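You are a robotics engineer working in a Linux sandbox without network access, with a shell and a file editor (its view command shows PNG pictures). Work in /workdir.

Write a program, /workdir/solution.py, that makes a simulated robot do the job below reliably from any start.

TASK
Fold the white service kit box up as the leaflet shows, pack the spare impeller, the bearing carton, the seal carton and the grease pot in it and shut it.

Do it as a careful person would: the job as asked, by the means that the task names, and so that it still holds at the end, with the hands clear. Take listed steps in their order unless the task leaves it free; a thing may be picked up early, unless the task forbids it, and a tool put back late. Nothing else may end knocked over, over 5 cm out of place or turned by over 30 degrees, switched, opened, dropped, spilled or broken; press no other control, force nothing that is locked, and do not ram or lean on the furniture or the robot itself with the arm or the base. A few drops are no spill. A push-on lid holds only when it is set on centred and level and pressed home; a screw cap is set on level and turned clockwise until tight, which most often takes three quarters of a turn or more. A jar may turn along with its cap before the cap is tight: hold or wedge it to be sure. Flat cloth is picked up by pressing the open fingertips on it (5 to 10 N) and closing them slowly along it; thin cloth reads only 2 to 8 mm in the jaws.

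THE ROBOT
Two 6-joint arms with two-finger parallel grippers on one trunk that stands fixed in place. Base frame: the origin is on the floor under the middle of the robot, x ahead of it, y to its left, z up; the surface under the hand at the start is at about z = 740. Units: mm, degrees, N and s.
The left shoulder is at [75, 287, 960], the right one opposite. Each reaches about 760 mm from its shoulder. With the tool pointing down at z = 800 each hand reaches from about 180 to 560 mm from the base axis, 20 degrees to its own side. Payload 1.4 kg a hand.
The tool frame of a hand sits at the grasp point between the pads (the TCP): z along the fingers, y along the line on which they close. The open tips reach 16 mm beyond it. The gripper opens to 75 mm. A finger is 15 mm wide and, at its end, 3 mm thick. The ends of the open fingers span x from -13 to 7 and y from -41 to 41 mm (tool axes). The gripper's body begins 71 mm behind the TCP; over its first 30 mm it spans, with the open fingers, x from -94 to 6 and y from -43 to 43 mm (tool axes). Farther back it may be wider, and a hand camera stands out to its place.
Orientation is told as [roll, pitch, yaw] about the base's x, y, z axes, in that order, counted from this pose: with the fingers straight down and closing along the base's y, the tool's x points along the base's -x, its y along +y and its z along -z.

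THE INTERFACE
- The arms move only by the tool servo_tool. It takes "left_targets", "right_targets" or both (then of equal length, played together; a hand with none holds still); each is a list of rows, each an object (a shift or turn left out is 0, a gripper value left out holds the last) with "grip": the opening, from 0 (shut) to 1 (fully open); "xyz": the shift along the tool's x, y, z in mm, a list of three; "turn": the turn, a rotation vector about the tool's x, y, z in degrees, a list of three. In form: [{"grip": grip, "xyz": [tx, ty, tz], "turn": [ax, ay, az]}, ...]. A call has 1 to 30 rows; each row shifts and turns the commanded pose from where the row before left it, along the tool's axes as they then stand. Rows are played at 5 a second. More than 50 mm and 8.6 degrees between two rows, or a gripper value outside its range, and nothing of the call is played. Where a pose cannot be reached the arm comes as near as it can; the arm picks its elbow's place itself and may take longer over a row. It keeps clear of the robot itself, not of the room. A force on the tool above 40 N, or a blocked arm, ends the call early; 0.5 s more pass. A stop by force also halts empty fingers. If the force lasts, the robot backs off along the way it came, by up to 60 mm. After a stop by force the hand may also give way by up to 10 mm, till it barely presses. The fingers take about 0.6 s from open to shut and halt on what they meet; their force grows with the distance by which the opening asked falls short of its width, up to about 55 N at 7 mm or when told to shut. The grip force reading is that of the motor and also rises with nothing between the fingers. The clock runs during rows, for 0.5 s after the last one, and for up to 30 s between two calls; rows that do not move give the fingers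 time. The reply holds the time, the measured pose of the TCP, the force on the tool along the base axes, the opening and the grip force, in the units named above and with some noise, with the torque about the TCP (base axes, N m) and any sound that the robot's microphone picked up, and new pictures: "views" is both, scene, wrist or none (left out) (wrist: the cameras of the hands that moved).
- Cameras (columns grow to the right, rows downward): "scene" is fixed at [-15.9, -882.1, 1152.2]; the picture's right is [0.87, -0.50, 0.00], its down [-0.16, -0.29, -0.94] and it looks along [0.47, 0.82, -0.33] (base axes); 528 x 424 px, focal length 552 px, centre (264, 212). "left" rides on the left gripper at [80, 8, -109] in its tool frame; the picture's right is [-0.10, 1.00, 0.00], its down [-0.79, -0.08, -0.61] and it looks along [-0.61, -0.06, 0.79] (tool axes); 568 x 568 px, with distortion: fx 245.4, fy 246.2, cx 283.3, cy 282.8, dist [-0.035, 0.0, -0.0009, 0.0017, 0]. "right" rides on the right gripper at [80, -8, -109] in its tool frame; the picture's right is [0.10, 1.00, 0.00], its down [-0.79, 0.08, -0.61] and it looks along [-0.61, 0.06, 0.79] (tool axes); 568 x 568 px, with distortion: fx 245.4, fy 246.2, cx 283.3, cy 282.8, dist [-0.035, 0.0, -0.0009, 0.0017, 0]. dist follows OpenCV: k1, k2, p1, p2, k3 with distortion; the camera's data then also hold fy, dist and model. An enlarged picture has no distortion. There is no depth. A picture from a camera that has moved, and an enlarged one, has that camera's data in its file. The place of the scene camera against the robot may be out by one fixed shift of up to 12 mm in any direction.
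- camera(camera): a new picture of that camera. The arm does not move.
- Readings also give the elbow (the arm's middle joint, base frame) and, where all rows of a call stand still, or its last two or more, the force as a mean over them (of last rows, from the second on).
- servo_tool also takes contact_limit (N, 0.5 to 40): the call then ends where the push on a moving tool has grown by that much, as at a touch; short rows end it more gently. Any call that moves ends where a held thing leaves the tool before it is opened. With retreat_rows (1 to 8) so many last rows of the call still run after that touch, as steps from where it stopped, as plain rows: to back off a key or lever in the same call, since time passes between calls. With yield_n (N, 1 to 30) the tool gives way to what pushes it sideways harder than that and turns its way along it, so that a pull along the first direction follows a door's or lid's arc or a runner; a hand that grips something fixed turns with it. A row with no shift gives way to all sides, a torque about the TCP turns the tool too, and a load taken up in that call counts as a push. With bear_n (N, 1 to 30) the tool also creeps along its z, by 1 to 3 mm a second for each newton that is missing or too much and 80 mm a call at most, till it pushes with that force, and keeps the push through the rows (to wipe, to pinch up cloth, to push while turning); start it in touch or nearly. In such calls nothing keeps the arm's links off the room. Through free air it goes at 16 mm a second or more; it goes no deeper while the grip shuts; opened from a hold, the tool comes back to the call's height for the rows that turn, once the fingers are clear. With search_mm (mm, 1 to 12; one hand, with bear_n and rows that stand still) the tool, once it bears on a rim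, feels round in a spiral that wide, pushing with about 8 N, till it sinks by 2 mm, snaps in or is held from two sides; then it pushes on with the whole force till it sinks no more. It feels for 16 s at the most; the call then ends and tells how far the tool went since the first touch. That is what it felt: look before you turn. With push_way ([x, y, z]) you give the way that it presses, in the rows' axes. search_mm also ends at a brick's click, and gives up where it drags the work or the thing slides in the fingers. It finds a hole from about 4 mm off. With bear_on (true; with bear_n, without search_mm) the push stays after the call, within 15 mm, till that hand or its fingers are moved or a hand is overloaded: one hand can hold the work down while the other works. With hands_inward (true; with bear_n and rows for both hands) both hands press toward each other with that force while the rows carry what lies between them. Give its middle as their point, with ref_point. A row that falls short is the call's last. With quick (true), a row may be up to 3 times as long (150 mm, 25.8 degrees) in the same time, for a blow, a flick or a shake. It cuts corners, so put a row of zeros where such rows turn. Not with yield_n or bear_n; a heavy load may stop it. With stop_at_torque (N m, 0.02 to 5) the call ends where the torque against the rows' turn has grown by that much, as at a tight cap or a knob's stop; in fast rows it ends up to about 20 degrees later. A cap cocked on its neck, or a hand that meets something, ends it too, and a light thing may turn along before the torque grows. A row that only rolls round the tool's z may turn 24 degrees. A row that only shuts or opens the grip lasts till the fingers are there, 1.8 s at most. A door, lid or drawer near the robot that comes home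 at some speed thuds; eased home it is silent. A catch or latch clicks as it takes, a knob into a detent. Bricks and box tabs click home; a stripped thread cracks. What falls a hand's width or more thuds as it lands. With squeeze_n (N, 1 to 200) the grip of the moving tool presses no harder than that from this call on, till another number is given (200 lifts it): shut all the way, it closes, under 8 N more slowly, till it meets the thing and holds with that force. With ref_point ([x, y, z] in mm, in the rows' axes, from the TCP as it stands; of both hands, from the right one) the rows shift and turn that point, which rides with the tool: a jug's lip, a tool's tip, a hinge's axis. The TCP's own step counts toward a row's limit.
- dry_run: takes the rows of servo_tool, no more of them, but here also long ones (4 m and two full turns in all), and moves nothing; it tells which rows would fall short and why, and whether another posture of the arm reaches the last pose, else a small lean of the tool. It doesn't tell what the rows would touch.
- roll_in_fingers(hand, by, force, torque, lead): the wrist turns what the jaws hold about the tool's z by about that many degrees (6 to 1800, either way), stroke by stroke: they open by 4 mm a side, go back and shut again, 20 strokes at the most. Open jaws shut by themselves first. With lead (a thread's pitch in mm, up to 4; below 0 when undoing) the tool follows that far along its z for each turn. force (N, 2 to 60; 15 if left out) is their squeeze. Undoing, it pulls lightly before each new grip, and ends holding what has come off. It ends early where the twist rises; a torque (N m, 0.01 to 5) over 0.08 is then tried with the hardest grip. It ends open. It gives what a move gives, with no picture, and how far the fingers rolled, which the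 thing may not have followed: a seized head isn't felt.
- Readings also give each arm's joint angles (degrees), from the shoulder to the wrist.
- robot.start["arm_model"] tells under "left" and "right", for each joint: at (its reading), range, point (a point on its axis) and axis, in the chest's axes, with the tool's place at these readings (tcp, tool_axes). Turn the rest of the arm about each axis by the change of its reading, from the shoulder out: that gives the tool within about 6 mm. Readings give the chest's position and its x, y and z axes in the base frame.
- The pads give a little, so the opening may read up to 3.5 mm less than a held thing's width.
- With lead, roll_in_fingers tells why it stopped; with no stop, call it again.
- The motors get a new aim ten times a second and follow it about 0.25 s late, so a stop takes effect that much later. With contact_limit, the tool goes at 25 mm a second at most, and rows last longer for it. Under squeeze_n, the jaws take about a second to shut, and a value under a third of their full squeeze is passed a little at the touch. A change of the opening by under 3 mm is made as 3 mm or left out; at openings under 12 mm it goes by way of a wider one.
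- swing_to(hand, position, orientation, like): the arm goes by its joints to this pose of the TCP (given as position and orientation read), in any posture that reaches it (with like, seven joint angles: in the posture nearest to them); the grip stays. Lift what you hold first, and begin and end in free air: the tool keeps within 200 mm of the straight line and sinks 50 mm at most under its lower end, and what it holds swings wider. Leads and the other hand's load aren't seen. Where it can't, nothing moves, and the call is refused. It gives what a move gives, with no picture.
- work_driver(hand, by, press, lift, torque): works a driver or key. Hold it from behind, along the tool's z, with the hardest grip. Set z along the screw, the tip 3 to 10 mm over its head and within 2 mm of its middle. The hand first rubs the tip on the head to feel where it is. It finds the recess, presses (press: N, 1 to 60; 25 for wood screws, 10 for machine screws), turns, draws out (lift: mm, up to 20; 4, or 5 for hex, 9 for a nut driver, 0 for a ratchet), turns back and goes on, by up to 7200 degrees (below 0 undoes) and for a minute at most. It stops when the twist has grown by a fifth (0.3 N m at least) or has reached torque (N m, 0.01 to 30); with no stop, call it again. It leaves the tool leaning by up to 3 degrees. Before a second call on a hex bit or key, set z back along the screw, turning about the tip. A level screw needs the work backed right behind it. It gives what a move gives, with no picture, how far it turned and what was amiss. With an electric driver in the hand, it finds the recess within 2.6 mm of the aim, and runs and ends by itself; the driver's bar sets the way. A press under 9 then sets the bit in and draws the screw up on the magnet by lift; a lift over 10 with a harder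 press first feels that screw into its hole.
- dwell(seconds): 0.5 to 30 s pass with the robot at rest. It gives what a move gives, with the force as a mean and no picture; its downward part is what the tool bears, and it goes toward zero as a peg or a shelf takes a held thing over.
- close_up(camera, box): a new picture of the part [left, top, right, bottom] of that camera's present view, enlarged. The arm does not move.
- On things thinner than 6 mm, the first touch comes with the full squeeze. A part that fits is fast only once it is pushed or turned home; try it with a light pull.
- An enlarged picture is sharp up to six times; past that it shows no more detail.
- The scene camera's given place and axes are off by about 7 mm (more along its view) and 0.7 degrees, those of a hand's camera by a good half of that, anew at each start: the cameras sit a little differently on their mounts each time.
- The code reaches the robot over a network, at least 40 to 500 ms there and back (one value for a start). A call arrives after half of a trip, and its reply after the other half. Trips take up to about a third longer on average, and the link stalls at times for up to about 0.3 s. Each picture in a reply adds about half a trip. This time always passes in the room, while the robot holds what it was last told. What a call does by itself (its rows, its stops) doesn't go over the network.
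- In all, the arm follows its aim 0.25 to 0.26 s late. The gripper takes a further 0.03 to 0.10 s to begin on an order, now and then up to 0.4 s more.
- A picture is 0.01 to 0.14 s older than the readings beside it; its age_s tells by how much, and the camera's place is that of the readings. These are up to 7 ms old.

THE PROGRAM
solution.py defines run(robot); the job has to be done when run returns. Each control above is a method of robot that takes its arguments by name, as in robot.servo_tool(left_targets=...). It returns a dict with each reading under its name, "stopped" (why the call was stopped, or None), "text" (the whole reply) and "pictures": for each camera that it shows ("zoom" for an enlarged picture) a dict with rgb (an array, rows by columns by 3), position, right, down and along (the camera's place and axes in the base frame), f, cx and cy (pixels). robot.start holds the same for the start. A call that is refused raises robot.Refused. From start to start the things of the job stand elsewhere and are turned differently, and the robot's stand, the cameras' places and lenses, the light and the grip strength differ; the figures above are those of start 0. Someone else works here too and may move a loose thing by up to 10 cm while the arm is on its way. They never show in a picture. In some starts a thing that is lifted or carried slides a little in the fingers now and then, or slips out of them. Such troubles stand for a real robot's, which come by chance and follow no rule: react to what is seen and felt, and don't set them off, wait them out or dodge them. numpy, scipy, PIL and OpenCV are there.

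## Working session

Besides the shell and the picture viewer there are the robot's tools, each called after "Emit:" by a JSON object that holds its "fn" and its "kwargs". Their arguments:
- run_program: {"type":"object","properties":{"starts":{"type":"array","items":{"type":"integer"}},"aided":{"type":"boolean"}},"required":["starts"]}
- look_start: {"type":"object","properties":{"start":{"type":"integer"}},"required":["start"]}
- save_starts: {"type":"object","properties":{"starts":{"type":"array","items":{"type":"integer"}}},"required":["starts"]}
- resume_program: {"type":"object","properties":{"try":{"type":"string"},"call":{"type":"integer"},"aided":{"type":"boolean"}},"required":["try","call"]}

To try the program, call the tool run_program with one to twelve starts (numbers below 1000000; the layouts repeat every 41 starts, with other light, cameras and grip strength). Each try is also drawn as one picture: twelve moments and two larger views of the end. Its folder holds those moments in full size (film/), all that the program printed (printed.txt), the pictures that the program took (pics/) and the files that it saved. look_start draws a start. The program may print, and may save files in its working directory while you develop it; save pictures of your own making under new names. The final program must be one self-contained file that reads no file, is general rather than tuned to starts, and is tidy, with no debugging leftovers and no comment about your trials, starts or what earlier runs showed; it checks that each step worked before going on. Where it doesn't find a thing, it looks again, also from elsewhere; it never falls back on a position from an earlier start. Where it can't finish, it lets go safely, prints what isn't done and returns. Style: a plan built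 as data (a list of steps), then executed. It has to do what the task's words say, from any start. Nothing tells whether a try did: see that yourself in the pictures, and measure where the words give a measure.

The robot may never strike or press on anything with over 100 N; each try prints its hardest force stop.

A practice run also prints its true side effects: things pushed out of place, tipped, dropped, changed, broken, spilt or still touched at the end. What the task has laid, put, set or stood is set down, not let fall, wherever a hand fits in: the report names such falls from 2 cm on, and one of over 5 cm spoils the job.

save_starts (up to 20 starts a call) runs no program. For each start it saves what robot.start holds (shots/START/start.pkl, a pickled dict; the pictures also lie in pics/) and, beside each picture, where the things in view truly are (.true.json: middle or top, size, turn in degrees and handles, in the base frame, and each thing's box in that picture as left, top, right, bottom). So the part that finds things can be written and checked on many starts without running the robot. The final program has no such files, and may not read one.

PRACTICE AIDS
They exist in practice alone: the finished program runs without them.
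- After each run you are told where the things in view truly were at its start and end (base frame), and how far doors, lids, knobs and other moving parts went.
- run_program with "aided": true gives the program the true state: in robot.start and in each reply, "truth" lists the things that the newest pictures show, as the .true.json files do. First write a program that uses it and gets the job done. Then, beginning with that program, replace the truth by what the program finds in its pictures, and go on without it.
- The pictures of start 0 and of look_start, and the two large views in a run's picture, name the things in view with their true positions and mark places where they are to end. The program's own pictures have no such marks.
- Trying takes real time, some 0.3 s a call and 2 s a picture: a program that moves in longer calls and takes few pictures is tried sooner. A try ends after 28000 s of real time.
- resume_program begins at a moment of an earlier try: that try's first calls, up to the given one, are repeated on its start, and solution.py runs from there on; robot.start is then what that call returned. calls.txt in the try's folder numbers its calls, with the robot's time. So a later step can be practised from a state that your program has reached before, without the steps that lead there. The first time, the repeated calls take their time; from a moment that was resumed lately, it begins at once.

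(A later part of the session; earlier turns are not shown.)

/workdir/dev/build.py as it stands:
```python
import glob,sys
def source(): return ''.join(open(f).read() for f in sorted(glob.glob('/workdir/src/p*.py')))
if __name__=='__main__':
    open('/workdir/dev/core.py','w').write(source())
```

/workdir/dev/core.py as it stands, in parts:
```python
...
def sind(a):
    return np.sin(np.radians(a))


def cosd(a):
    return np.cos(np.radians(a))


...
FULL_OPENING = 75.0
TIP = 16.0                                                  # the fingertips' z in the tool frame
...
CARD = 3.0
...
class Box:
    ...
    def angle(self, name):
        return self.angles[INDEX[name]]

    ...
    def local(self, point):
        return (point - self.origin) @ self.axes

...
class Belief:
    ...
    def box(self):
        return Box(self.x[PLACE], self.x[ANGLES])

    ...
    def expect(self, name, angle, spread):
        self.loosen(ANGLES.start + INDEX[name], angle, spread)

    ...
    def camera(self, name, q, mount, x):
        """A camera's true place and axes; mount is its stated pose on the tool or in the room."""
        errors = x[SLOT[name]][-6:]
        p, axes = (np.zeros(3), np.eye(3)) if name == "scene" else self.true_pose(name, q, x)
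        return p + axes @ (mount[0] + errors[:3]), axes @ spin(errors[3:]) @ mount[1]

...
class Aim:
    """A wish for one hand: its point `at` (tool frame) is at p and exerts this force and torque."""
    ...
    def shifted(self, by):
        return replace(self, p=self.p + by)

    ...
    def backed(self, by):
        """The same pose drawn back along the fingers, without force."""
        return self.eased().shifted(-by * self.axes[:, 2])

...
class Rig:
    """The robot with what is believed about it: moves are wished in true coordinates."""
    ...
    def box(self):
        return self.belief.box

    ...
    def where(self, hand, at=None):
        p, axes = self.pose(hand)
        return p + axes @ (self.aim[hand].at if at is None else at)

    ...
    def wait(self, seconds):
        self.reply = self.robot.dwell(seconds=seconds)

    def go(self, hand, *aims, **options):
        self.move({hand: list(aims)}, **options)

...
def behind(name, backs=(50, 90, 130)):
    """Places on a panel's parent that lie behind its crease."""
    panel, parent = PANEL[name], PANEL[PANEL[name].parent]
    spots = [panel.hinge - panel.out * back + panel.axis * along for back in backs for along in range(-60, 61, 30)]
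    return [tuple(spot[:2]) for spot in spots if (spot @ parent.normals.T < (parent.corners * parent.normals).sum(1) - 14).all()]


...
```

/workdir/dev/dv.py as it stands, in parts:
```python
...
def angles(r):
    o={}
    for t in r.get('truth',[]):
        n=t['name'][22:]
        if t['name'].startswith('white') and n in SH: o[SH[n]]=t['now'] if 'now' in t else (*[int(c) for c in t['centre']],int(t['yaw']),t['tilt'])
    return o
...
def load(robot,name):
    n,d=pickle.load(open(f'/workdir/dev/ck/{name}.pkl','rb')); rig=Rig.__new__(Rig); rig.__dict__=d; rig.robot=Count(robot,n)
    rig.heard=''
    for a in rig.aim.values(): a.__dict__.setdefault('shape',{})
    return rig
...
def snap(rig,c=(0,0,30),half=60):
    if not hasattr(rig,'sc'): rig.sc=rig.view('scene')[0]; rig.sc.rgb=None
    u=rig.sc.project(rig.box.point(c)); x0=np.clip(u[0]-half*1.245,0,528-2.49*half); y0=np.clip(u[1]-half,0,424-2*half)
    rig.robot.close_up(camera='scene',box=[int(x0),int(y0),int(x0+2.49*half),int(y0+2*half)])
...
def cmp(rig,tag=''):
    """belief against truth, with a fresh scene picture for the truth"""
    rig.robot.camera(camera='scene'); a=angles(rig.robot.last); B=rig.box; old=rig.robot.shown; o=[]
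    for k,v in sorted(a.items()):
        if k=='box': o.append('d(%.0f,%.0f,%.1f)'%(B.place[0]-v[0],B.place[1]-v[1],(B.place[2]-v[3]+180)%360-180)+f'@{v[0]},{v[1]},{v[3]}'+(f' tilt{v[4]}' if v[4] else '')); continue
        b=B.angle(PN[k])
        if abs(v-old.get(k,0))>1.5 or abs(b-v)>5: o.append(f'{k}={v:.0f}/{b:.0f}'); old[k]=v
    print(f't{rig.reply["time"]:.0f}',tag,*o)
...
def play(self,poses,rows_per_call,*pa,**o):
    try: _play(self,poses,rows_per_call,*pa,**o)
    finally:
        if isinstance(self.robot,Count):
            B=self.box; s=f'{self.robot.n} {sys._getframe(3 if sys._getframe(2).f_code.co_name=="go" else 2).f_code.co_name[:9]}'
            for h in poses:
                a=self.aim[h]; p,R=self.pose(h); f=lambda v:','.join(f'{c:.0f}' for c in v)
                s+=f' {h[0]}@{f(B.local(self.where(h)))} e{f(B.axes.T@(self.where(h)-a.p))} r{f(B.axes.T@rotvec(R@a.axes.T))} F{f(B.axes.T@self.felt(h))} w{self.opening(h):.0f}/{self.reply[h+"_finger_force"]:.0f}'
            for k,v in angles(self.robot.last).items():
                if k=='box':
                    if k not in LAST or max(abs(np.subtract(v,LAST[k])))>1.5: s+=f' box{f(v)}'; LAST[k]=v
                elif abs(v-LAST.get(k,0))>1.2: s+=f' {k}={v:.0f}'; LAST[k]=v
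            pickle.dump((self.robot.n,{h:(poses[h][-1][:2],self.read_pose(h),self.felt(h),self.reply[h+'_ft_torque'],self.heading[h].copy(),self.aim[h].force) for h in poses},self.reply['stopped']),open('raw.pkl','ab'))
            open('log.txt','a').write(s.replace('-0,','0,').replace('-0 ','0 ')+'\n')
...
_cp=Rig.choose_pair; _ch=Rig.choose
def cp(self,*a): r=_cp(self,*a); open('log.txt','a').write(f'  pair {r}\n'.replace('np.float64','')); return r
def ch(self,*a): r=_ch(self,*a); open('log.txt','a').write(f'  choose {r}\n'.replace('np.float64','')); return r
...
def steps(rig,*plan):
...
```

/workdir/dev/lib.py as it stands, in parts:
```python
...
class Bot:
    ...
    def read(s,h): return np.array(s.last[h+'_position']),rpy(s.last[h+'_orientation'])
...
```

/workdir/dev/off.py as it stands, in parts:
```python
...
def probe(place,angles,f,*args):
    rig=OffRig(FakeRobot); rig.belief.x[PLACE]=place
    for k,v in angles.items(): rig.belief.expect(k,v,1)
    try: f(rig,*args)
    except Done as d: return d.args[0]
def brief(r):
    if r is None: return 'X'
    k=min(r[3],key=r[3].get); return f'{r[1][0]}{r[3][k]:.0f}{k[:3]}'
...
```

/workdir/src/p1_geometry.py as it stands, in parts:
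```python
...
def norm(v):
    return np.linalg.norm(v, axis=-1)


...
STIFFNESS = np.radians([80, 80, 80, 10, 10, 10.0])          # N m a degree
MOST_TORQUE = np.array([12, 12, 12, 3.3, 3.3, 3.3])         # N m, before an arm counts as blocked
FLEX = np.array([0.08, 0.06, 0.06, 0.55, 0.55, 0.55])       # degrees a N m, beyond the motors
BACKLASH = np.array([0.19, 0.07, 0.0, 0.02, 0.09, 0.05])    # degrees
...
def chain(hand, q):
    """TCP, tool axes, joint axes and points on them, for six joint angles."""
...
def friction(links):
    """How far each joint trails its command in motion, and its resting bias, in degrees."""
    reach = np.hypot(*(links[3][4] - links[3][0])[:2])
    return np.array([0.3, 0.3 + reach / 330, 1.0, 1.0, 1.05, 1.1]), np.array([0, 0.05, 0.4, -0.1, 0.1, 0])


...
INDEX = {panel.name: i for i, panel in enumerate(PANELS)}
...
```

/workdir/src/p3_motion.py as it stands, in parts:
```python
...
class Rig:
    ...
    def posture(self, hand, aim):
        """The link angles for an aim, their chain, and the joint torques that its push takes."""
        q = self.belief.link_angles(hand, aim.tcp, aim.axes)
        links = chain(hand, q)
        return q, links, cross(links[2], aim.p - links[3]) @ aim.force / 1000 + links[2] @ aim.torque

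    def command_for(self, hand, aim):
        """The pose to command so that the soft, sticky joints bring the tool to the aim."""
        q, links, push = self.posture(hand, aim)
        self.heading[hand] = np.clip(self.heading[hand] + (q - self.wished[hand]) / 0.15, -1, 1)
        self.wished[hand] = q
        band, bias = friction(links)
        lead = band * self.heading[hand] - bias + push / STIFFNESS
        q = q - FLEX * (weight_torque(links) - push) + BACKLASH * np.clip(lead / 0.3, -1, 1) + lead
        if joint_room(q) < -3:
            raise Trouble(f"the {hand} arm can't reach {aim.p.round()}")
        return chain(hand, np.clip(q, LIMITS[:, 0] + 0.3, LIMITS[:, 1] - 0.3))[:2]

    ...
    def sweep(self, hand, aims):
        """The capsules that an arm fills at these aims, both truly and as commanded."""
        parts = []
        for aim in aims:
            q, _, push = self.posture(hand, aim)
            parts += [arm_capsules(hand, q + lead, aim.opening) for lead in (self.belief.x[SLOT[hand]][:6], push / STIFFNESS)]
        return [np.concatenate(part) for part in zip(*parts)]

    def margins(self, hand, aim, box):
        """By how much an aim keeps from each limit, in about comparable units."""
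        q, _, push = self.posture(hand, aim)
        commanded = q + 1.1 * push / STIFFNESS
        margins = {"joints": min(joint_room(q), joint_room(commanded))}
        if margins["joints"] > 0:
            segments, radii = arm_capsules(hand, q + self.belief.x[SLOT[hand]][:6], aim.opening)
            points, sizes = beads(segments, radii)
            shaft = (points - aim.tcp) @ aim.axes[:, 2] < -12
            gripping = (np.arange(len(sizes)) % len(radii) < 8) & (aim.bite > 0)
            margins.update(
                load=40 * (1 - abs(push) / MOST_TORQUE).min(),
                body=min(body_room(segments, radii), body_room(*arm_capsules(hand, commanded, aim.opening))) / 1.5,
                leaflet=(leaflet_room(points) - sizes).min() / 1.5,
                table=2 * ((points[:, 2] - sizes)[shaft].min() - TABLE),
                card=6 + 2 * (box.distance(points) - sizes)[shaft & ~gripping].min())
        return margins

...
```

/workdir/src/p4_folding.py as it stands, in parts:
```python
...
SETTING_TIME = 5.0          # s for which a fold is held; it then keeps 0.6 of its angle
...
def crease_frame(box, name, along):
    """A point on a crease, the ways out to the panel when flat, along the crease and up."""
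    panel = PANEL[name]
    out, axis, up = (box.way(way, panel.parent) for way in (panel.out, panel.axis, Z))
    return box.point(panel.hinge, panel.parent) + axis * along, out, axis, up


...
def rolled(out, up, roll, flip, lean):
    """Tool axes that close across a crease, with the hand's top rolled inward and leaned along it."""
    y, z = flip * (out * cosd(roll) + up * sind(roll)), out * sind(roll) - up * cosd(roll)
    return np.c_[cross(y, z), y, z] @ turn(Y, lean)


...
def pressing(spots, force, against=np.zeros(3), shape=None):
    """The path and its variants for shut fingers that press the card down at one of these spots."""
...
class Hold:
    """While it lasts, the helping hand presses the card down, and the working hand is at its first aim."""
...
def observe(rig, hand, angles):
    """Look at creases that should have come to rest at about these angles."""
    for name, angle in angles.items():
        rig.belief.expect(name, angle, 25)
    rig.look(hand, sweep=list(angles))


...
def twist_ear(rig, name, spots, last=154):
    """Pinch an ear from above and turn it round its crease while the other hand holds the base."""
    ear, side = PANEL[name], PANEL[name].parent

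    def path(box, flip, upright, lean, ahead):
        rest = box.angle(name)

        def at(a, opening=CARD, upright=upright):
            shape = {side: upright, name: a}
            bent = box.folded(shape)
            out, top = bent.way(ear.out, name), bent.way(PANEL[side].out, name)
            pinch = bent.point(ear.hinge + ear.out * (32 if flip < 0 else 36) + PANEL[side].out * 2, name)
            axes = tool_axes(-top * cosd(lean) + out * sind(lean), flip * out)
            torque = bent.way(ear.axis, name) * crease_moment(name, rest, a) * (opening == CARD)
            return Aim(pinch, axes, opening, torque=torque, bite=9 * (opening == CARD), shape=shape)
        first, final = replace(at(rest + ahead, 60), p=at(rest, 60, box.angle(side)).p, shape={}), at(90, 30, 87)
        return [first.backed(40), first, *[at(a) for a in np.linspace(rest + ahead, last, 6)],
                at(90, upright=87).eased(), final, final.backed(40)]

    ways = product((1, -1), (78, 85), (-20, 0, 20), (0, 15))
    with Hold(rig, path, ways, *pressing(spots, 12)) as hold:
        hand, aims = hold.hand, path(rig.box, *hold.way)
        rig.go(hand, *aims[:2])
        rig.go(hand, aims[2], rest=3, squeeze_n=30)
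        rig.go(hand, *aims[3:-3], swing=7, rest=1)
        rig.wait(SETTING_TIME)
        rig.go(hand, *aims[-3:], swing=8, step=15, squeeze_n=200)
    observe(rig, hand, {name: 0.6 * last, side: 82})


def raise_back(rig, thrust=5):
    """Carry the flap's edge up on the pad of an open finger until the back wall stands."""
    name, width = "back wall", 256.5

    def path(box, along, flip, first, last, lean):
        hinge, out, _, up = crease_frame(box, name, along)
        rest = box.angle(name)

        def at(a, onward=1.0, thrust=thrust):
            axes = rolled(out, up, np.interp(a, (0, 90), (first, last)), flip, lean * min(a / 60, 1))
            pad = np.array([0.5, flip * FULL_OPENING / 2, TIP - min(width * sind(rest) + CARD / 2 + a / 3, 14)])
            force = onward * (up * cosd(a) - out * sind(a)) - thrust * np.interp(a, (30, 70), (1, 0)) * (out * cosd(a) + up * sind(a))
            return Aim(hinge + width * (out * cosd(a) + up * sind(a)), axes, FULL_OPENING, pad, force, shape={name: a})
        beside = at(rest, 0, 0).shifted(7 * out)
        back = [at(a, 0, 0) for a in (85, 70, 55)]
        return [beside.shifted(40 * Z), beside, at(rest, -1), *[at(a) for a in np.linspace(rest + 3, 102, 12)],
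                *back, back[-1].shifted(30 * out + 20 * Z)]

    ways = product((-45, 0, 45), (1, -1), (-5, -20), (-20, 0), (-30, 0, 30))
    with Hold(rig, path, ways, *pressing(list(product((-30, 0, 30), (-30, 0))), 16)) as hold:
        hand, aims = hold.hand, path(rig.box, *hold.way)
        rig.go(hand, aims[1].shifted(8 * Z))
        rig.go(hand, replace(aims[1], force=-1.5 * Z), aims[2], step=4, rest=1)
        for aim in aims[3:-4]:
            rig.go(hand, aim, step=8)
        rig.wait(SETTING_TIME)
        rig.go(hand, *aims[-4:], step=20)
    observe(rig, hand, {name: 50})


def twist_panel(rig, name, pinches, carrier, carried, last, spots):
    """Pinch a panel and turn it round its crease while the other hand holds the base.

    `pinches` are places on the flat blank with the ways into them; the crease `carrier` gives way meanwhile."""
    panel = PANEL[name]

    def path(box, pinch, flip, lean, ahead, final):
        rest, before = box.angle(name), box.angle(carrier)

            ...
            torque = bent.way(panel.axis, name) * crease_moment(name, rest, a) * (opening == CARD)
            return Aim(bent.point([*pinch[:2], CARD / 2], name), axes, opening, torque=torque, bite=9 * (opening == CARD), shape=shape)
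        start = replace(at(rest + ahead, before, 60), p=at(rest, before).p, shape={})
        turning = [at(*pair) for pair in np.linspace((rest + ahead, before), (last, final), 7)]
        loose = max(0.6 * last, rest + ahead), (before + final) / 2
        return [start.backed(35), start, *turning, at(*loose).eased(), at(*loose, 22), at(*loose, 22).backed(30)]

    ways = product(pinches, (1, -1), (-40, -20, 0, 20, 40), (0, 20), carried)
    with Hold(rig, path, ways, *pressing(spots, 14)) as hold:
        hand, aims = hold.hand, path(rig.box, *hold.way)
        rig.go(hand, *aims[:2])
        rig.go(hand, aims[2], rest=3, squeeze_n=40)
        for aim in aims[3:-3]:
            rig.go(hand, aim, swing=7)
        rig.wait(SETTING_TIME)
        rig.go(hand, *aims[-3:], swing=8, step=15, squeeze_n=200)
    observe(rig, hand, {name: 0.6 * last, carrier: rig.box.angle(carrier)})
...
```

```bash
cd /workdir
python3 - <<'E'
s=open('src/p3_motion.py').read()
s=s.replace("""        q, _, push = self.posture(hand, aim)
        commanded = q + 1.1 * push / STIFFNESS
""","""        q, links, push = self.posture(hand, aim)
        commanded = q + (push + FLEX * push * STIFFNESS) / STIFFNESS + friction(links)[0] * np.tanh(2 * push)
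""".replace("(push + FLEX * push * STIFFNESS) / STIFFNESS","push * (FLEX + 1 / STIFFNESS)"))
s=s.replace("""                load=40 * (1 - abs(push) / MOST_TORQUE).min(),
""","""                load=40 * (1 - abs(push) / MOST_TORQUE).min(),
                lag=(MOST_LAG - norm(chain(hand, commanded)[0] - links[0])) / 2,
""")
open('src/p3_motion.py','w').write(s)
s=open('src/p1_geometry.py').read()
s=s.replace("FLEX = np","MOST_LAG = 108.0                                            # mm, likewise\nFLEX = np",1)
open('src/p1_geometry.py','w').write(s)
E
python3 dev/build.py; cat > dev/t15.py <<'E'
from off import *
S={'left side':89,'right side':89,'front wall':90,'wall top':81,'inner wall':98,**{n:90 for n in INDEX if 'ear' in n}}
r=probe((389,29,181),S,raise_back); print(r[:3],{k:int(v) for k,v in r[3].items()})
r=probe((385,38,180),{},raise_edge,'left side',60); print(r and (r[:3],{k:int(v) for k,v in r[3].items()}))
r=probe((385,38,180),{'left side':28},fold_over,'left side',145,behind('left side',(50,90))); print(r and (r[:3],{k:int(v) for k,v in r[3].items()}))
r=probe((416,35,180),{'left side':80,'right side':10},fold_over,'right side',145,behind('right side',(50,90))); print(r and (r[:3],{k:int(v) for k,v in r[3].items()}))
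print(brief(probe((416,35,180),{'left side':80},lift_edge,'right side')))
E
cd dev; python3 t15.py | sed 's/np.float64//g'
```

```text
((5.881187936607716), 'right', ((45, -1, -5, -20, -30), ((0, -30), 180, 0.1, -0.4))) {'joints': 43, 'load': 28, 'lag': 39, 'body': 50, 'leaflet': 93, 'table': 46, 'card': 25, 'Hjoints': 60, 'Hload': 19, 'Hlag': 10, 'Hbody': 52, 'Hleaflet': 72, 'Htable': 48, 'Hcard': 17, 'gap': 15, 'twist': 15}
None
(((3.8506195737020414), 'right', (((49.799999999998064), -1, -25, (8.0), 0), (((-6.500000000003524), (-59.99999999999765)), 225, -0.2, -0.4))), {'joints': 28, 'load': 23, 'lag': 14, 'body': 120, 'leaflet': 20, 'table': 76, 'card': 29, 'Hjoints': 39, 'Hload': 14, 'Hlag': 9, 'Hbody': 92, 'Hleaflet': 52, 'Htable': 29, 'Hcard': 29, 'gap': 17, 'twist': 2})
(((4.090849312932249), 'right', (((-49.79999999999804), 1, -25, (-10.0), 0), (((46.50000000000196), (-59.99999999999765)), 180, -0.2, -0.4))), {'joints': 39, 'load': 27, 'lag': 16, 'body': 10, 'leaflet': 130, 'table': 49, 'card': 32, 'Hjoints': 40, 'Hload': 17, 'Hlag': 14, 'Hbody': 69, 'Hleaflet': 62, 'Htable': 40, 'Hcard': 40, 'gap': 13, 'twist': 1})
l12loa
```

Emit:
{"fn": "resume_program", "kwargs": {"try": "048_start0", "call": 283, "aided": true}}

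```text
start 0: the program ran to its end; ended at 632 s after 28 calls; force stops 0; side effects: none; picture: runs/051_start0/film.png
truly, at the start (base frame, mm): white service kit box middle [428.0, 18.0, 741.0], turned -175.0 degrees; spare impeller middle [639.0, 179.0, 749.0], turned 109.0 degrees; white service kit box inside top [428.0, 16.0, 743.0], turned -175.0 degrees; bearing carton middle [424.0, 270.0, 748.0], turned -92.0 degrees; seal carton middle [508.0, -498.0, 749.0], turned -111.0 degrees; grease pot middle [302.0, -366.0, 749.0], turned -155.0 degrees; white service kit box right lid wing middle [334.0, -213.0, 741.0], turned to 0.0 degrees (shut 90.0, open 0.0); white service kit box lid middle [446.0, -201.0, 741.0], turned to 0.0 degrees (shut 90.0, open 0.0); white service kit box lid flap middle [454.0, -303.0, 741.0], turned to 0.0 degrees (shut 90.0, open 0.0); white service kit box right back ear middle [315.0, -104.0, 741.0], turned to 0.0 degrees (shut 90.0, open 0.0); white service kit box right front ear middle [297.0, 120.0, 741.0], turned to -0.0 degrees (shut 90.0, open 0.0); white service kit box back wall middle [437.0, -94.0, 741.0], turned to -0.0 degrees (shut 90.0, open 0.0); white service kit box right side middle [306.0, 8.0, 741.0], turned to 0.0 degrees (shut 90.0, open 0.0); white service kit box left lid wing middle [557.0, -195.0, 741.0], turned to 0.0 degrees (shut 90.0, open 0.0); white service kit box front wall middle [419.0, 130.0, 741.0], turned to -0.0 degrees (shut 90.0, open 0.0); white service kit box wall top middle [416.0, 158.0, 741.0], turned to -0.0 degrees (shut 90.0, open 0.0)
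truly, at the end (base frame, mm): white service kit box middle [388.0, 30.0, 741.0], turned -179.0 degrees; spare impeller middle [639.0, 179.0, 749.0], turned 109.0 degrees; white service kit box inside top [388.0, 28.0, 743.0], turned -179.0 degrees; bearing carton middle [424.0, 270.0, 748.0], turned -92.0 degrees; seal carton middle [508.0, -498.0, 749.0], turned -111.0 degrees; grease pot middle [302.0, -366.0, 749.0], turned -155.0 degrees; white service kit box wall top middle [388.0, 113.0, 793.0], turned to 80.9 degrees (shut 90.0, open 0.0); white service kit box inner wall middle [388.0, 109.0, 768.0], turned to 98.2 degrees (shut 90.0, open 0.0); white service kit box front wall middle [388.0, 116.0, 767.0], turned to 89.5 degrees (shut 90.0, open 0.0); white service kit box left front ear middle [455.0, 114.0, 768.0], turned to 89.6 degrees (shut 90.0, open 0.0); white service kit box left side middle [485.0, 31.0, 767.0], turned to 88.7 degrees (shut 90.0, open 0.0); white service kit box right front ear middle [320.0, 112.0, 768.0], turned to 89.6 degrees (shut 90.0, open 0.0); white service kit box left back ear middle [458.0, -53.0, 768.0], turned to 90.6 degrees (shut 90.0, open 0.0); white service kit box right side middle [291.0, 29.0, 767.0], turned to 88.7 degrees (shut 90.0, open 0.0); white service kit box right back ear middle [321.0, -54.0, 768.0], turned to 90.6 degrees (shut 90.0, open 0.0); white service kit box back wall middle [390.0, -83.0, 742.0], turned to 0.0 degrees (shut 90.0, open 0.0)
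truly, parts that move: white service kit box right lid wing turns from 90 (shut) to 0 (open) degrees: 0 at the start, 0 to 0.3 on the way, 0.3 at the end; white service kit box lid turns from 90 (shut) to 0 (open) degrees: 0 at the start, -0.2 to 42.7 on the way, 42.7 at the end; white service kit box lid flap turns from 90 (shut) to 0 (open) degrees: 0 at the start, 0 to 2.9 on the way, 1.1 at the end; white service kit box right back ear turns from 90 (shut) to 0 (open) degrees: 0 at the start, 0 to 90.6 on the way, 90.6 at the end; white service kit box right front ear turns from 90 (shut) to 0 (open) degrees: -0 at the start, -0 to 89.6 on the way, 89.6 at the end; white service kit box back wall turns from 90 (shut) to 0 (open) degrees: -0 at the start, -0 to 15.8 on the way, 0 at the end; white service kit box right side turns from 90 (shut) to 0 (open) degrees: 0 at the start, 0 to 88.8 on the way, 88.7 at the end; white service kit box left lid wing turns from 90 (shut) to 0 (open) degrees: 0 at the start, 0 to 0.2 on the way, 0.2 at the end
t629 raise_back  FW=90/90 IW=98/98 LBE=91/91 LS=89/89 RBE=91/91 RFE=90/90 RS=89/89 WT=81/81 d(0,0,0.0)@388,30,-179
CK back 051_start0 call 310 t 629.4
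TROUBLE wing ['right'] the arms can't do that together where the box lies
```

```bash
cd /workdir; dev/ls | sed -E 's/ w[0-9]+\/[0-9]+//' | head -64
```

```text
  pair ('right', (45, -1, -5, -20, -30), ((-30, -30), 90, -0.2, -0.4))
291 r@48,351,10 e3,1,-1 F0,0,-1
292 r@46,345,3 e1,2,0 F1,-5,-5
293 r@47,343,19 e2,1,3 F2,-5,1 LID=2
294 r@48,339,58 e3,2,2 F3,-6,0 LID=7
295 r@49,329,96 e4,4,1 F2,-6,-1 FL=2 LID=12
296 r@50,314,132 e5,6,1 F0,-6,-1 LID=21
297 r@50,284,164 e5,-1,0 F0,-3,0 LID=34
298 r@50,251,191 e5,-6,-2 F0,-1,2 LID=43
299 r@48,221,217 e3,-5,0 F1,-1,1 BW=16
300 r@46,184,237 e1,-7,1 F-2,-2,1 BW=0 RBE=91
301 r@47,147,250 e2,-6,1 F0,-2,2
302 r@49,104,257 e4,-9,1 F-1,-2,1
303 r@49,65,258 e4,-8,0 F-1,-2,2
304 r@49,28,249 e4,-5,-4 F-1,-2,1
306 r@44,262,236 e-1,-2,4 F-1,0,2
```

```bash
cd /workdir; python3 - <<'E'
s=open('src/p4_folding.py').read()
a=s.index("def raise_back("); b=s.index("def twist_panel(")
s=s[:a]+'''def raise_back(rig):
    """Carry the flap's edge up on the pad of an open finger until the back wall stands."""
    name, width = "back wall", 256.5

    def path(box, along, flip, last, lean):
        hinge, out, _, up = crease_frame(box, name, along)
        rest = box.angle(name)

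        def at(a, onward=1.0, thrust=0.0):
            axes = rolled(out, up, np.interp(a, (0, 15, 90), (-8, -35, last)), flip, lean * min(a / 60, 1))
            pad = np.array([0.5, flip * FULL_OPENING / 2, TIP - min(width * sind(rest) + CARD / 2 + a / 1.5, 20)])
            radial = out * cosd(a) + up * sind(a)
            return Aim(hinge + width * radial, axes, FULL_OPENING, pad, onward * (up * cosd(a) - out * sind(a)) - thrust * radial, shape={name: a})
        beside = at(rest, 0).shifted(7 * out)
        rising = [at(a, 1, np.interp(a, (3, 20), (3.5, 0.5))) for a in rest + (100 - rest) * np.linspace(0.17, 1, 12) ** 2]
        back = [at(a, 0) for a in (85, 70, 55)]
        return [beside.shifted(40 * Z), beside, at(rest, -1, 4), *rising, *back, back[-1].shifted(30 * out + 20 * Z)]

    ways = product((-45, 0, 45), (1, -1), (-30, -15), (-30, 0, 30))
    with Hold(rig, path, ways, *pressing(list(product((-30, 0, 30), (-30, 0))), 12)) as hold:
        hand, aims = hold.hand, path(rig.box, *hold.way)
        rig.go(hand, aims[1].shifted(8 * Z))
        rig.go(hand, replace(aims[1], force=-1.5 * Z), aims[2], step=4, rest=1)
        for aim in aims[3:-4]:
            rig.go(hand, aim, step=8)
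        rig.wait(SETTING_TIME)
        rig.go(hand, *aims[-4:], step=20)
    observe(rig, hand, {name: 50})


'''+s[b:]
s=s.replace("with Hold(rig, path, ways, *pressing(spots, 14)) as hold:","with Hold(rig, path, ways, *pressing(spots, 12)) as hold:")
open('src/p4_folding.py','w').write(s)
E
python3 dev/build.py
```

```text
(no output)
```

Emit:
{"fn": "resume_program", "kwargs": {"try": "048_start0", "call": 283, "aided": true}}

```text
start 0: the program ran to its end; ended at 629 s after 28 calls; force stops 0; side effects: none; picture: runs/052_start0/film.png
truly, at the start (base frame, mm): white service kit box middle [428.0, 18.0, 741.0], turned -175.0 degrees; spare impeller middle [639.0, 179.0, 749.0], turned 109.0 degrees; white service kit box inside top [428.0, 16.0, 743.0], turned -175.0 degrees; bearing carton middle [424.0, 270.0, 748.0], turned -92.0 degrees; seal carton middle [508.0, -498.0, 749.0], turned -111.0 degrees; grease pot middle [302.0, -366.0, 749.0], turned -155.0 degrees; white service kit box right lid wing middle [334.0, -213.0, 741.0], turned to 0.0 degrees (shut 90.0, open 0.0); white service kit box lid middle [446.0, -201.0, 741.0], turned to 0.0 degrees (shut 90.0, open 0.0); white service kit box lid flap middle [454.0, -303.0, 741.0], turned to 0.0 degrees (shut 90.0, open 0.0); white service kit box right back ear middle [315.0, -104.0, 741.0], turned to 0.0 degrees (shut 90.0, open 0.0); white service kit box right front ear middle [297.0, 120.0, 741.0], turned to -0.0 degrees (shut 90.0, open 0.0); white service kit box back wall middle [437.0, -94.0, 741.0], turned to -0.0 degrees (shut 90.0, open 0.0); white service kit box right side middle [306.0, 8.0, 741.0], turned to 0.0 degrees (shut 90.0, open 0.0);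 white service kit box left lid wing middle [557.0, -195.0, 741.0], turned to 0.0 degrees (shut 90.0, open 0.0); white service kit box front wall middle [419.0, 130.0, 741.0], turned to -0.0 degrees (shut 90.0, open 0.0); white service kit box wall top middle [416.0, 158.0, 741.0], turned to -0.0 degrees (shut 90.0, open 0.0)
truly, at the end (base frame, mm): white service kit box middle [389.0, 30.0, 741.0], turned -179.0 degrees; spare impeller middle [639.0, 179.0, 749.0], turned 109.0 degrees; white service kit box inside top [389.0, 28.0, 743.0], turned -179.0 degrees; bearing carton middle [424.0, 270.0, 748.0], turned -92.0 degrees; seal carton middle [508.0, -498.0, 749.0], turned -111.0 degrees; grease pot middle [302.0, -366.0, 749.0], turned -155.0 degrees; white service kit box wall top middle [388.0, 113.0, 793.0], turned to 80.9 degrees (shut 90.0, open 0.0); white service kit box inner wall middle [388.0, 110.0, 768.0], turned to 98.2 degrees (shut 90.0, open 0.0); white service kit box front wall middle [388.0, 117.0, 767.0], turned to 89.5 degrees (shut 90.0, open 0.0); white service kit box right side middle [291.0, 29.0, 767.0], turned to 88.7 degrees (shut 90.0, open 0.0); white service kit box left side middle [486.0, 31.0, 767.0], turned to 88.7 degrees (shut 90.0, open 0.0); white service kit box right front ear middle [320.0, 113.0, 768.0], turned to 89.6 degrees (shut 90.0, open 0.0); white service kit box left front ear middle [455.0, 114.0, 768.0], turned to 89.6 degrees (shut 90.0, open 0.0); white service kit box right back ear middle [321.0, -54.0, 768.0], turned to 90.6 degrees (shut 90.0, open 0.0); white service kit box left back ear middle [458.0, -52.0, 768.0], turned to 90.6 degrees (shut 90.0, open 0.0); white service kit box back wall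 middle [390.0, -82.0, 742.0], turned to 0.1 degrees (shut 90.0, open 0.0)
truly, parts that move: white service kit box right lid wing turns from 90 (shut) to 0 (open) degrees: 0 at the start, 0 to 0.3 on the way, 0.3 at the end; white service kit box lid turns from 90 (shut) to 0 (open) degrees: 0 at the start, -0.2 to 3.5 on the way, -0.2 at the end; white service kit box lid flap turns from 90 (shut) to 0 (open) degrees: 0 at the start, 0 to 0.6 on the way, 0.6 at the end; white service kit box right back ear turns from 90 (shut) to 0 (open) degrees: 0 at the start, 0 to 90.6 on the way, 90.6 at the end; white service kit box right front ear turns from 90 (shut) to 0 (open) degrees: -0 at the start, -0 to 89.6 on the way, 89.6 at the end; white service kit box back wall turns from 90 (shut) to 0 (open) degrees: -0 at the start, -0 to 0.2 on the way, 0.1 at the end; white service kit box right side turns from 90 (shut) to 0 (open) degrees: 0 at the start, 0 to 88.8 on the way, 88.7 at the end; white service kit box left lid wing turns from 90 (shut) to 0 (open) degrees: 0 at the start, 0 to 0.2 on the way, 0.2 at the end
t627 raise_back  FW=90/90 IW=98/98 LBE=91/90 LS=89/89 RBE=91/91 RFE=90/90 RS=89/89 WT=81/81 d(-1,2,-0.6)@389,30,-179
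CK back 052_start0 call 310 t 626.6
TROUBLE wing ['right'] the arms can't do that together where the box lies
```

```bash
cd /workdir; dev/ls | sed -E 's/ w[0-9]+\/[0-9]+//' | head -70
```

```text
  pair ('right', (45, -1, -30, -30), ((0, 0), 90, -0.2, -0.8))
291 r@46,351,10 e1,1,0 F0,0,-2
292 r@45,344,3 e0,1,0 F1,-6,-6
293 r@47,343,18 e2,1,2 F1,-2,1 LID=2
294 r@47,344,32 e2,2,3 F2,-3,0 LID=4
295 r@48,344,49 e3,6,0 F1,-3,1
296 r@49,343,70 e4,10,-2 F0,-4,1
297 r@43,320,103 e-2,-3,3 F2,-1,1
298 r@42,303,135 e-3,-5,4 F1,-1,0
299 r@45,281,167 e0,-5,4 F3,-1,0
300 r@44,250,201 e-1,-5,6 F1,-2,0
301 r@48,209,229 e3,-5,5 F1,-1,2
302 r@47,160,247 e2,-5,1 F-1,-1,2
303 r@47,101,258 e2,-6,1 F-2,-1,0
304 r@46,39,251 e1,-3,-3 F-1,-1,1
306 r@41,263,237 e-4,0,6 F0,0,1
```

```bash
cd /workdir
cat >> dev/dv.py <<'E'
def filming(rig,fn,where,half=40):
    """scene close-up round the working point after each call made by fn"""
    old=Rig.play
    def p(self,poses,*a,**k):
        old(self,poses,*a,**k)
        if sys._getframe(3).f_code.co_name==fn: snap(self,where(self),half)
    Rig.play=p
E
sed -i 's/sys._getframe(3 if sys._getframe(2).f_code.co_name=="go" else 2).f_code.co_name\[:9\]/sys._getframe(3 if sys._getframe(2).f_code.co_name=="go" else 2).f_code.co_name[:9]/' dev/dv.py
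cat > solution.py <<'E'
import sys; sys.path.insert(0,'/workdir/dev')
from dv import *
def run(robot):
    rig=load(robot,'front'); snap(rig)
    filming(rig,'raise_back',lambda r:r.box.local(r.where('right'))-[0,30,0],35)
    steps(rig,(raise_back,))
E
```

```text
(no output)
```

Emit:
{"fn": "resume_program", "kwargs": {"try": "048_start0", "call": 283, "aided": true}}

```text
start 0: the program ran to its end; ended at 633 s after 43 calls; force stops 0; side effects: none; picture: runs/053_start0/film.png
truly, at the start (base frame, mm): white service kit box middle [428.0, 18.0, 741.0], turned -175.0 degrees; spare impeller middle [639.0, 179.0, 749.0], turned 109.0 degrees; white service kit box inside top [428.0, 16.0, 743.0], turned -175.0 degrees; bearing carton middle [424.0, 270.0, 748.0], turned -92.0 degrees; seal carton middle [508.0, -498.0, 749.0], turned -111.0 degrees; grease pot middle [302.0, -366.0, 749.0], turned -155.0 degrees; white service kit box right lid wing middle [334.0, -213.0, 741.0], turned to 0.0 degrees (shut 90.0, open 0.0); white service kit box lid middle [446.0, -201.0, 741.0], turned to 0.0 degrees (shut 90.0, open 0.0); white service kit box lid flap middle [454.0, -303.0, 741.0], turned to 0.0 degrees (shut 90.0, open 0.0); white service kit box right back ear middle [315.0, -104.0, 741.0], turned to 0.0 degrees (shut 90.0, open 0.0); white service kit box right front ear middle [297.0, 120.0, 741.0], turned to -0.0 degrees (shut 90.0, open 0.0); white service kit box back wall middle [437.0, -94.0, 741.0], turned to -0.0 degrees (shut 90.0, open 0.0); white service kit box right side middle [306.0, 8.0, 741.0], turned to 0.0 degrees (shut 90.0, open 0.0); white service kit box left lid wing middle [557.0, -195.0, 741.0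], turned to 0.0 degrees (shut 90.0, open 0.0); white service kit box front wall middle [419.0, 130.0, 741.0], turned to -0.0 degrees (shut 90.0, open 0.0); white service kit box wall top middle [416.0, 158.0, 741.0], turned to -0.0 degrees (shut 90.0, open 0.0)
truly, at the end (base frame, mm): white service kit box middle [390.0, 31.0, 741.0], turned -178.0 degrees; spare impeller middle [639.0, 179.0, 749.0], turned 109.0 degrees; white service kit box inside top [390.0, 30.0, 743.0], turned -178.0 degrees; bearing carton middle [424.0, 270.0, 748.0], turned -92.0 degrees; seal carton middle [508.0, -498.0, 749.0], turned -111.0 degrees; grease pot middle [302.0, -366.0, 749.0], turned -155.0 degrees; white service kit box wall top middle [387.0, 115.0, 793.0], turned to 80.9 degrees (shut 90.0, open 0.0); white service kit box inner wall middle [388.0, 111.0, 768.0], turned to 98.2 degrees (shut 90.0, open 0.0); white service kit box front wall middle [387.0, 118.0, 767.0], turned to 89.5 degrees (shut 90.0, open 0.0); white service kit box right side middle [293.0, 29.0, 767.0], turned to 88.7 degrees (shut 90.0, open 0.0); white service kit box left side middle [487.0, 34.0, 767.0], turned to 88.7 degrees (shut 90.0, open 0.0); white service kit box right front ear middle [320.0, 113.0, 768.0], turned to 89.6 degrees (shut 90.0, open 0.0); white service kit box right back ear middle [323.0, -53.0, 768.0], turned to 90.6 degrees (shut 90.0, open 0.0); white service kit box left back ear middle [460.0, -50.0, 768.0], turned to 90.6 degrees (shut 90.0, open 0.0); white service kit box back wall middle [393.0, -81.0, 741.0], turned to -0.0 degrees (shut 90.0, open 0.0); white service kit box lid flap middle [398.0, -286.0, 780.0], turned to 1.2 degrees (shut 90.0, open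 0.0)
truly, parts that move: white service kit box right lid wing turns from 90 (shut) to 0 (open) degrees: 0 at the start, 0 to 0.3 on the way, 0.3 at the end; white service kit box lid turns from 90 (shut) to 0 (open) degrees: 0 at the start, -0.2 to 3.4 on the way, 3.4 at the end; white service kit box lid flap turns from 90 (shut) to 0 (open) degrees: 0 at the start, 0 to 3.2 on the way, 1.2 at the end; white service kit box right back ear turns from 90 (shut) to 0 (open) degrees: 0 at the start, 0 to 90.6 on the way, 90.6 at the end; white service kit box right front ear turns from 90 (shut) to 0 (open) degrees: -0 at the start, -0 to 89.6 on the way, 89.6 at the end; white service kit box back wall turns from 90 (shut) to 0 (open) degrees: -0 at the start, -0 to 0.1 on the way, -0 at the end; white service kit box right side turns from 90 (shut) to 0 (open) degrees: 0 at the start, 0 to 88.8 on the way, 88.7 at the end; white service kit box left lid wing turns from 90 (shut) to 0 (open) degrees: 0 at the start, 0 to 0 on the way, 0 at the end
t632 raise_back  FW=90/90 IW=98/98 LBE=91/91 LS=89/89 RBE=91/91 RFE=90/90 RS=89/89 WT=81/81 d(0,0,0.0)@390,31,-178
```

```bash
cd /workdir; cat dev/mont.py | head -12; python3 dev/mont.py - zoom 2:10 300
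```

```text
import sys,glob,cv2,numpy as np
run=sorted(glob.glob('/workdir/runs/*'))[-1] if len(sys.argv)<2 or sys.argv[1]=='-' else glob.glob(f'/workdir/runs/{sys.argv[1]}*')[0]
pat=sys.argv[2] if len(sys.argv)>2 else 'zoom'
f=sorted(x for p in pat.split(',') for x in glob.glob(f'{run}/pics/*{p}*.png'))
if len(sys.argv)>3: f=eval('f['+sys.argv[3]+']') if ':' in sys.argv[3] else [f[int(i)] for i in sys.argv[3].split(',')]
w=int(sys.argv[4]) if len(sys.argv)>4 else 400; nc=min(len(f),max(1,1600//w))
ims=[]
for x in f:
    a=cv2.imread(x); s=min(w/a.shape[1],w*.85/a.shape[0]); a=cv2.resize(a,None,fx=s,fy=s,interpolation=cv2.INTER_AREA); c=np.zeros((int(w*.85)+1,w,3),np.uint8); c[:a.shape[0],:a.shape[1]]=a; cv2.putText(c,x.split('/')[-1][:-4],(3,14),0,.45,(0,255,255)); ims.append(c)
ims+=[ims[0]*0]*(-len(ims)%nc)
cv2.imwrite('/workdir/view/a.png',np.vstack([np.hstack(ims[i:i+nc]) for i in range(0,len(ims),nc)])); print(run,len(f))
/workdir/runs/053_start0 8
```

View /workdir/view/a.png

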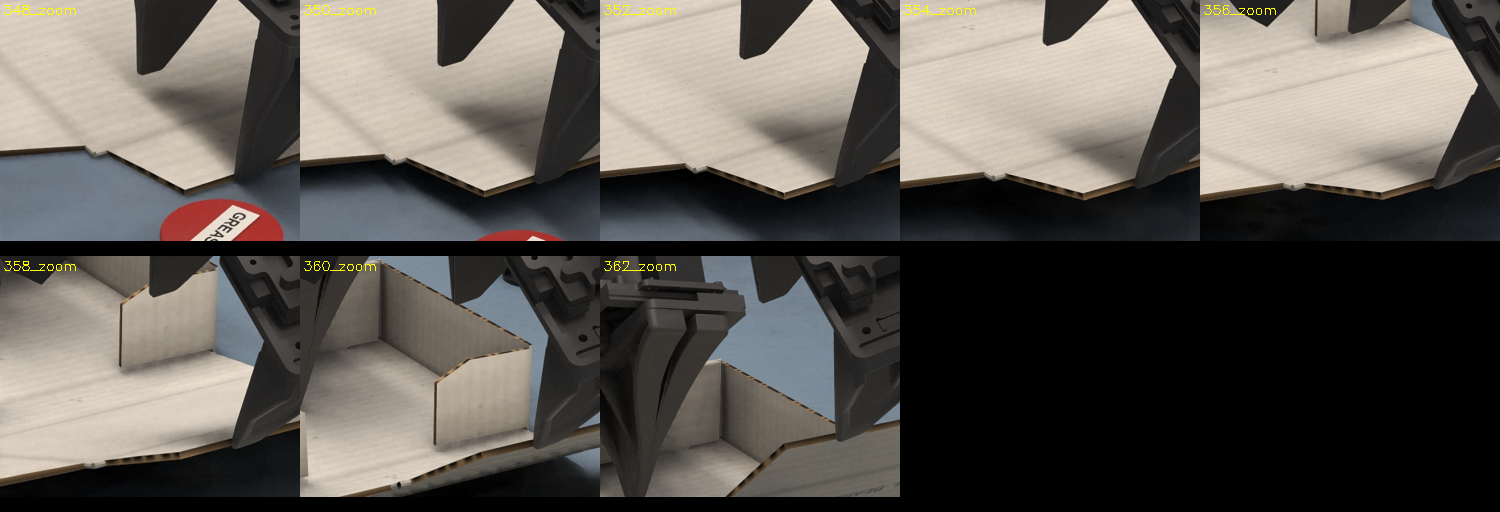

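```bash
cd /workdir; python3 - <<'E'
s=open('src/p4_folding.py').read()
s=s.replace("""            axes = rolled(out, up, np.interp(a, (0, 15, 90), (-8, -35, last)), flip, lean * min(a / 60, 1))
            pad = np.array([0.5, flip * FULL_OPENING / 2, TIP - min(width * sind(rest) + CARD / 2 + a / 1.5, 20)])
""","""            axes = rolled(out, up, np.interp(a, (0, 12, 24, 100), (-8, -30, -58, last)), flip, lean * min(a / 60, 1))
            pad = np.array([0.5, flip * FULL_OPENING / 2, TIP - np.interp(a, (15, 30), (min(width * sind(rest), 15) + CARD / 2, 26))])
""")
s=s.replace("np.interp(a, (3, 20), (3.5, 0.5))","np.interp(a, (3, 15, 30, 45), (3.5, 2.5, 1.5, 0))")
s=s.replace("ways = product((-45, 0, 45), (1, -1), (-30, -15), (-30, 0, 30))","ways = product((-45, 0, 45), (1, -1), (-10, 5), (-30, 0, 30))")
s=s.replace("*back, back[-1].shifted(30 * out + 20 * Z)]","*back, back[-1].shifted(25 * out - 10 * Z).backed(45)]")
s=s.replace("back = [at(a, 0) for a in (85, 70, 55)]","back = [at(a, 0) for a in (82, 64, 46)]")
open('src/p4_folding.py','w').write(s)
s=open('dev/dv.py').read()
s=s.replace("""        rig.robot.camera(camera='scene')
        for k,v in angles(rig.robot.last).items():
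            if k=='box'""","""        for k,v in ang.items(): rig.belief.expect(k,v,10)
        rig.robot.camera(camera='scene')
        for k,v in angles(rig.robot.last).items():
            if k=='box'""")
open('dev/dv.py','w').write(s)
E
python3 dev/build.py
cat > solution.py <<'E'
import sys; sys.path.insert(0,'/workdir/dev')
from dv import *
def run(robot):
    rig=load(robot,'front')
    steps(rig,(raise_back,),(snap,(0,150,80),70),('back',),(wing,'right',115),(wing,'right',152),(wing,'left',115),(wing,'left',152),('wings',),(snap,(0,150,80),70),(flap,152),('flap',)); snap(rig,(0,150,80),70)
E
```

```text
(no output)
```

Emit:
{"fn": "resume_program", "kwargs": {"try": "048_start0", "call": 283, "aided": true}}

```text
start 0: the program ran to its end; ended at 629 s after 30 calls; force stops 0; side effects: none; picture: runs/054_start0/film.png
truly, at the start (base frame, mm): white service kit box middle [428.0, 18.0, 741.0], turned -175.0 degrees; spare impeller middle [639.0, 179.0, 749.0], turned 109.0 degrees; white service kit box inside top [428.0, 16.0, 743.0], turned -175.0 degrees; bearing carton middle [424.0, 270.0, 748.0], turned -92.0 degrees; seal carton middle [508.0, -498.0, 749.0], turned -111.0 degrees; grease pot middle [302.0, -366.0, 749.0], turned -155.0 degrees; white service kit box right lid wing middle [334.0, -213.0, 741.0], turned to 0.0 degrees (shut 90.0, open 0.0); white service kit box lid middle [446.0, -201.0, 741.0], turned to 0.0 degrees (shut 90.0, open 0.0); white service kit box lid flap middle [454.0, -303.0, 741.0], turned to 0.0 degrees (shut 90.0, open 0.0); white service kit box right back ear middle [315.0, -104.0, 741.0], turned to 0.0 degrees (shut 90.0, open 0.0); white service kit box right front ear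 middle [297.0, 120.0, 741.0], turned to -0.0 degrees (shut 90.0, open 0.0); white service kit box back wall middle [437.0, -94.0, 741.0], turned to -0.0 degrees (shut 90.0, open 0.0); white service kit box right side middle [306.0, 8.0, 741.0], turned to 0.0 degrees (shut 90.0, open 0.0); white service kit box left lid wing middle [557.0, -195.0, 741.0], turned to 0.0 degrees (shut 90.0, open 0.0); white service kit box front wall middle [419.0, 130.0, 741.0], turned to -0.0 degrees (shut 90.0, open 0.0); white service kit box wall top middle [416.0, 158.0, 741.0], turned to -0.0 degrees (shut 90.0, open 0.0)
truly, at the end (base frame, mm): white service kit box middle [389.0, 29.0, 741.0], turned -179.0 degrees; spare impeller middle [639.0, 179.0, 749.0], turned 109.0 degrees; white service kit box inside top [389.0, 28.0, 743.0], turned -179.0 degrees; bearing carton middle [424.0, 270.0, 748.0], turned -92.0 degrees; seal carton middle [508.0, -498.0, 749.0], turned -111.0 degrees; grease pot middle [302.0, -366.0, 749.0], turned -155.0 degrees; white service kit box wall top middle [387.0, 113.0, 793.0], turned to 80.9 degrees (shut 90.0, open 0.0); white service kit box inner wall middle [388.0, 109.0, 768.0], turned to 98.2 degrees (shut 90.0, open 0.0); white service kit box front wall middle [387.0, 116.0, 767.0], turned to 89.5 degrees (shut 90.0, open 0.0); white service kit box right front ear middle [320.0, 112.0, 768.0], turned to 89.6 degrees (shut 90.0, open 0.0); white service kit box left front ear middle [455.0, 114.0, 768.0], turned to 89.6 degrees (shut 90.0, open 0.0); white service kit box right side middle [291.0, 28.0, 767.0], turned to 88.7 degrees (shut 90.0, open 0.0); white service kit box left side middle [486.0, 31.0, 767.0], turned to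 88.7 degrees (shut 90.0, open 0.0); white service kit box right back ear middle [321.0, -54.0, 768.0], turned to 90.6 degrees (shut 90.0, open 0.0); white service kit box left back ear middle [458.0, -53.0, 768.0], turned to 90.6 degrees (shut 90.0, open 0.0); white service kit box back wall middle [390.0, -83.0, 742.0], turned to 0.0 degrees (shut 90.0, open 0.0)
truly, parts that move: white service kit box right lid wing turns from 90 (shut) to 0 (open) degrees: 0 at the start, 0 to 0.3 on the way, 0.3 at the end; white service kit box lid turns from 90 (shut) to 0 (open) degrees: 0 at the start, -0.2 to 6.2 on the way, 6.2 at the end; white service kit box lid flap turns from 90 (shut) to 0 (open) degrees: 0 at the start, 0 to 0.7 on the way, 0.6 at the end; white service kit box right back ear turns from 90 (shut) to 0 (open) degrees: 0 at the start, 0 to 90.6 on the way, 90.6 at the end; white service kit box right front ear turns from 90 (shut) to 0 (open) degrees: -0 at the start, -0 to 89.6 on the way, 89.6 at the end; white service kit box back wall turns from 90 (shut) to 0 (open) degrees: -0 at the start, -0 to 0.1 on the way, 0 at the end; white service kit box right side turns from 90 (shut) to 0 (open) degrees: 0 at the start, 0 to 88.8 on the way, 88.7 at the end; white service kit box left lid wing turns from 90 (shut) to 0 (open) degrees: 0 at the start, 0 to 0.2 on the way, 0.2 at the end
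t627 raise_back  FW=90/90 IW=98/98 LBE=91/91 LS=89/89 RBE=91/91 RFE=90/90 RS=89/89 WT=81/81 d(-0,2,-0.7)@389,29,-179
t627 snap  LFE=90/90 d(-0,2,-0.7)@389,29,-179
CK back 054_start0 call 312 t 626.6
TROUBLE wing ['right'] the arms can't do that together where the box lies
```

```bash
cd /workdir; python3 dev/mont.py - zoom 0:4 450
```

```text
/workdir/runs/054_start0 2
```

View /workdir/view/a.png

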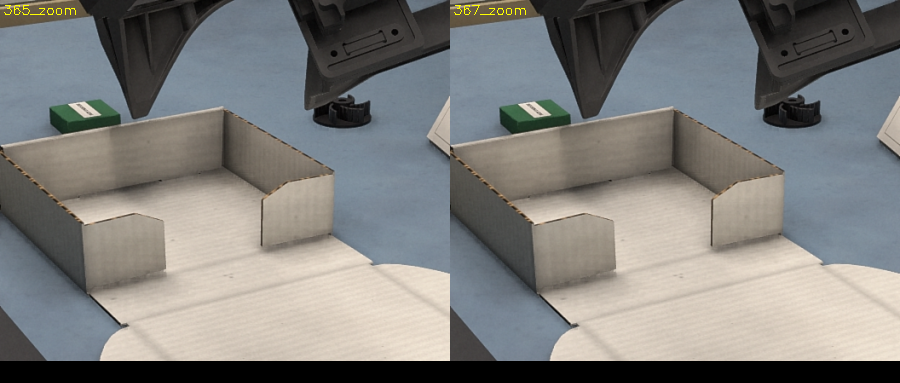

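```bash
cd /workdir; dev/lg | grep raise_bac | head -10; tail -3 runs/054_start0/calls.txt; python3 - <<'E'
import json,glob
for f in sorted(glob.glob('/workdir/runs/054_start0/pics/*.json'))[-3:]: print(f, list(json.load(open(f)))[:20])
E
```

```text
291 raise_bac r@46,351,11 e1,1,0 r0,0,1 F1,0,0 w75/0
292 raise_bac r@46,344,3 e1,1,0 r0,0,0 F0,-5,-3 w75/1
293 raise_bac r@47,344,17 e2,1,1 r1,0,0 F2,-4,2 w75/1 LID=2
294 raise_bac r@48,342,32 e3,1,2 r1,0,0 F2,-3,1 w75/1 LID=4
295 raise_bac r@47,340,51 e2,1,2 r1,0,0 F0,-3,1 w75/1 LID=6
296 raise_bac r@48,327,75 e3,-6,3 r-1,-1,0 F0,0,2 w75/0 RBE=91 LBE=91
297 raise_bac r@48,316,104 e3,-8,4 r-1,-1,0 F-1,1,-1 w75/0
298 raise_bac r@46,303,134 e1,-5,4 r-1,0,0 F2,-2,0 w75/0
299 raise_bac r@46,282,168 e1,-4,5 r-2,1,1 F1,-1,0 w75/0
300 raise_bac r@45,250,201 e0,-5,7 r-1,1,1 F1,0,-1 w75/0
311 627.9 s close_up
312 628.2 s camera
313 629.2 s close_up
/workdir/runs/054_start0/pics/365_zoom.json ['position', 'right', 'down', 'along', 'f', 'cx', 'cy', 'age_s']
/workdir/runs/054_start0/pics/366_scene.json ['position', 'right', 'down', 'along', 'f', 'cx', 'cy', 'age_s']
/workdir/runs/054_start0/pics/367_zoom.json ['position', 'right', 'down', 'along', 'f', 'cx', 'cy', 'age_s']
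```

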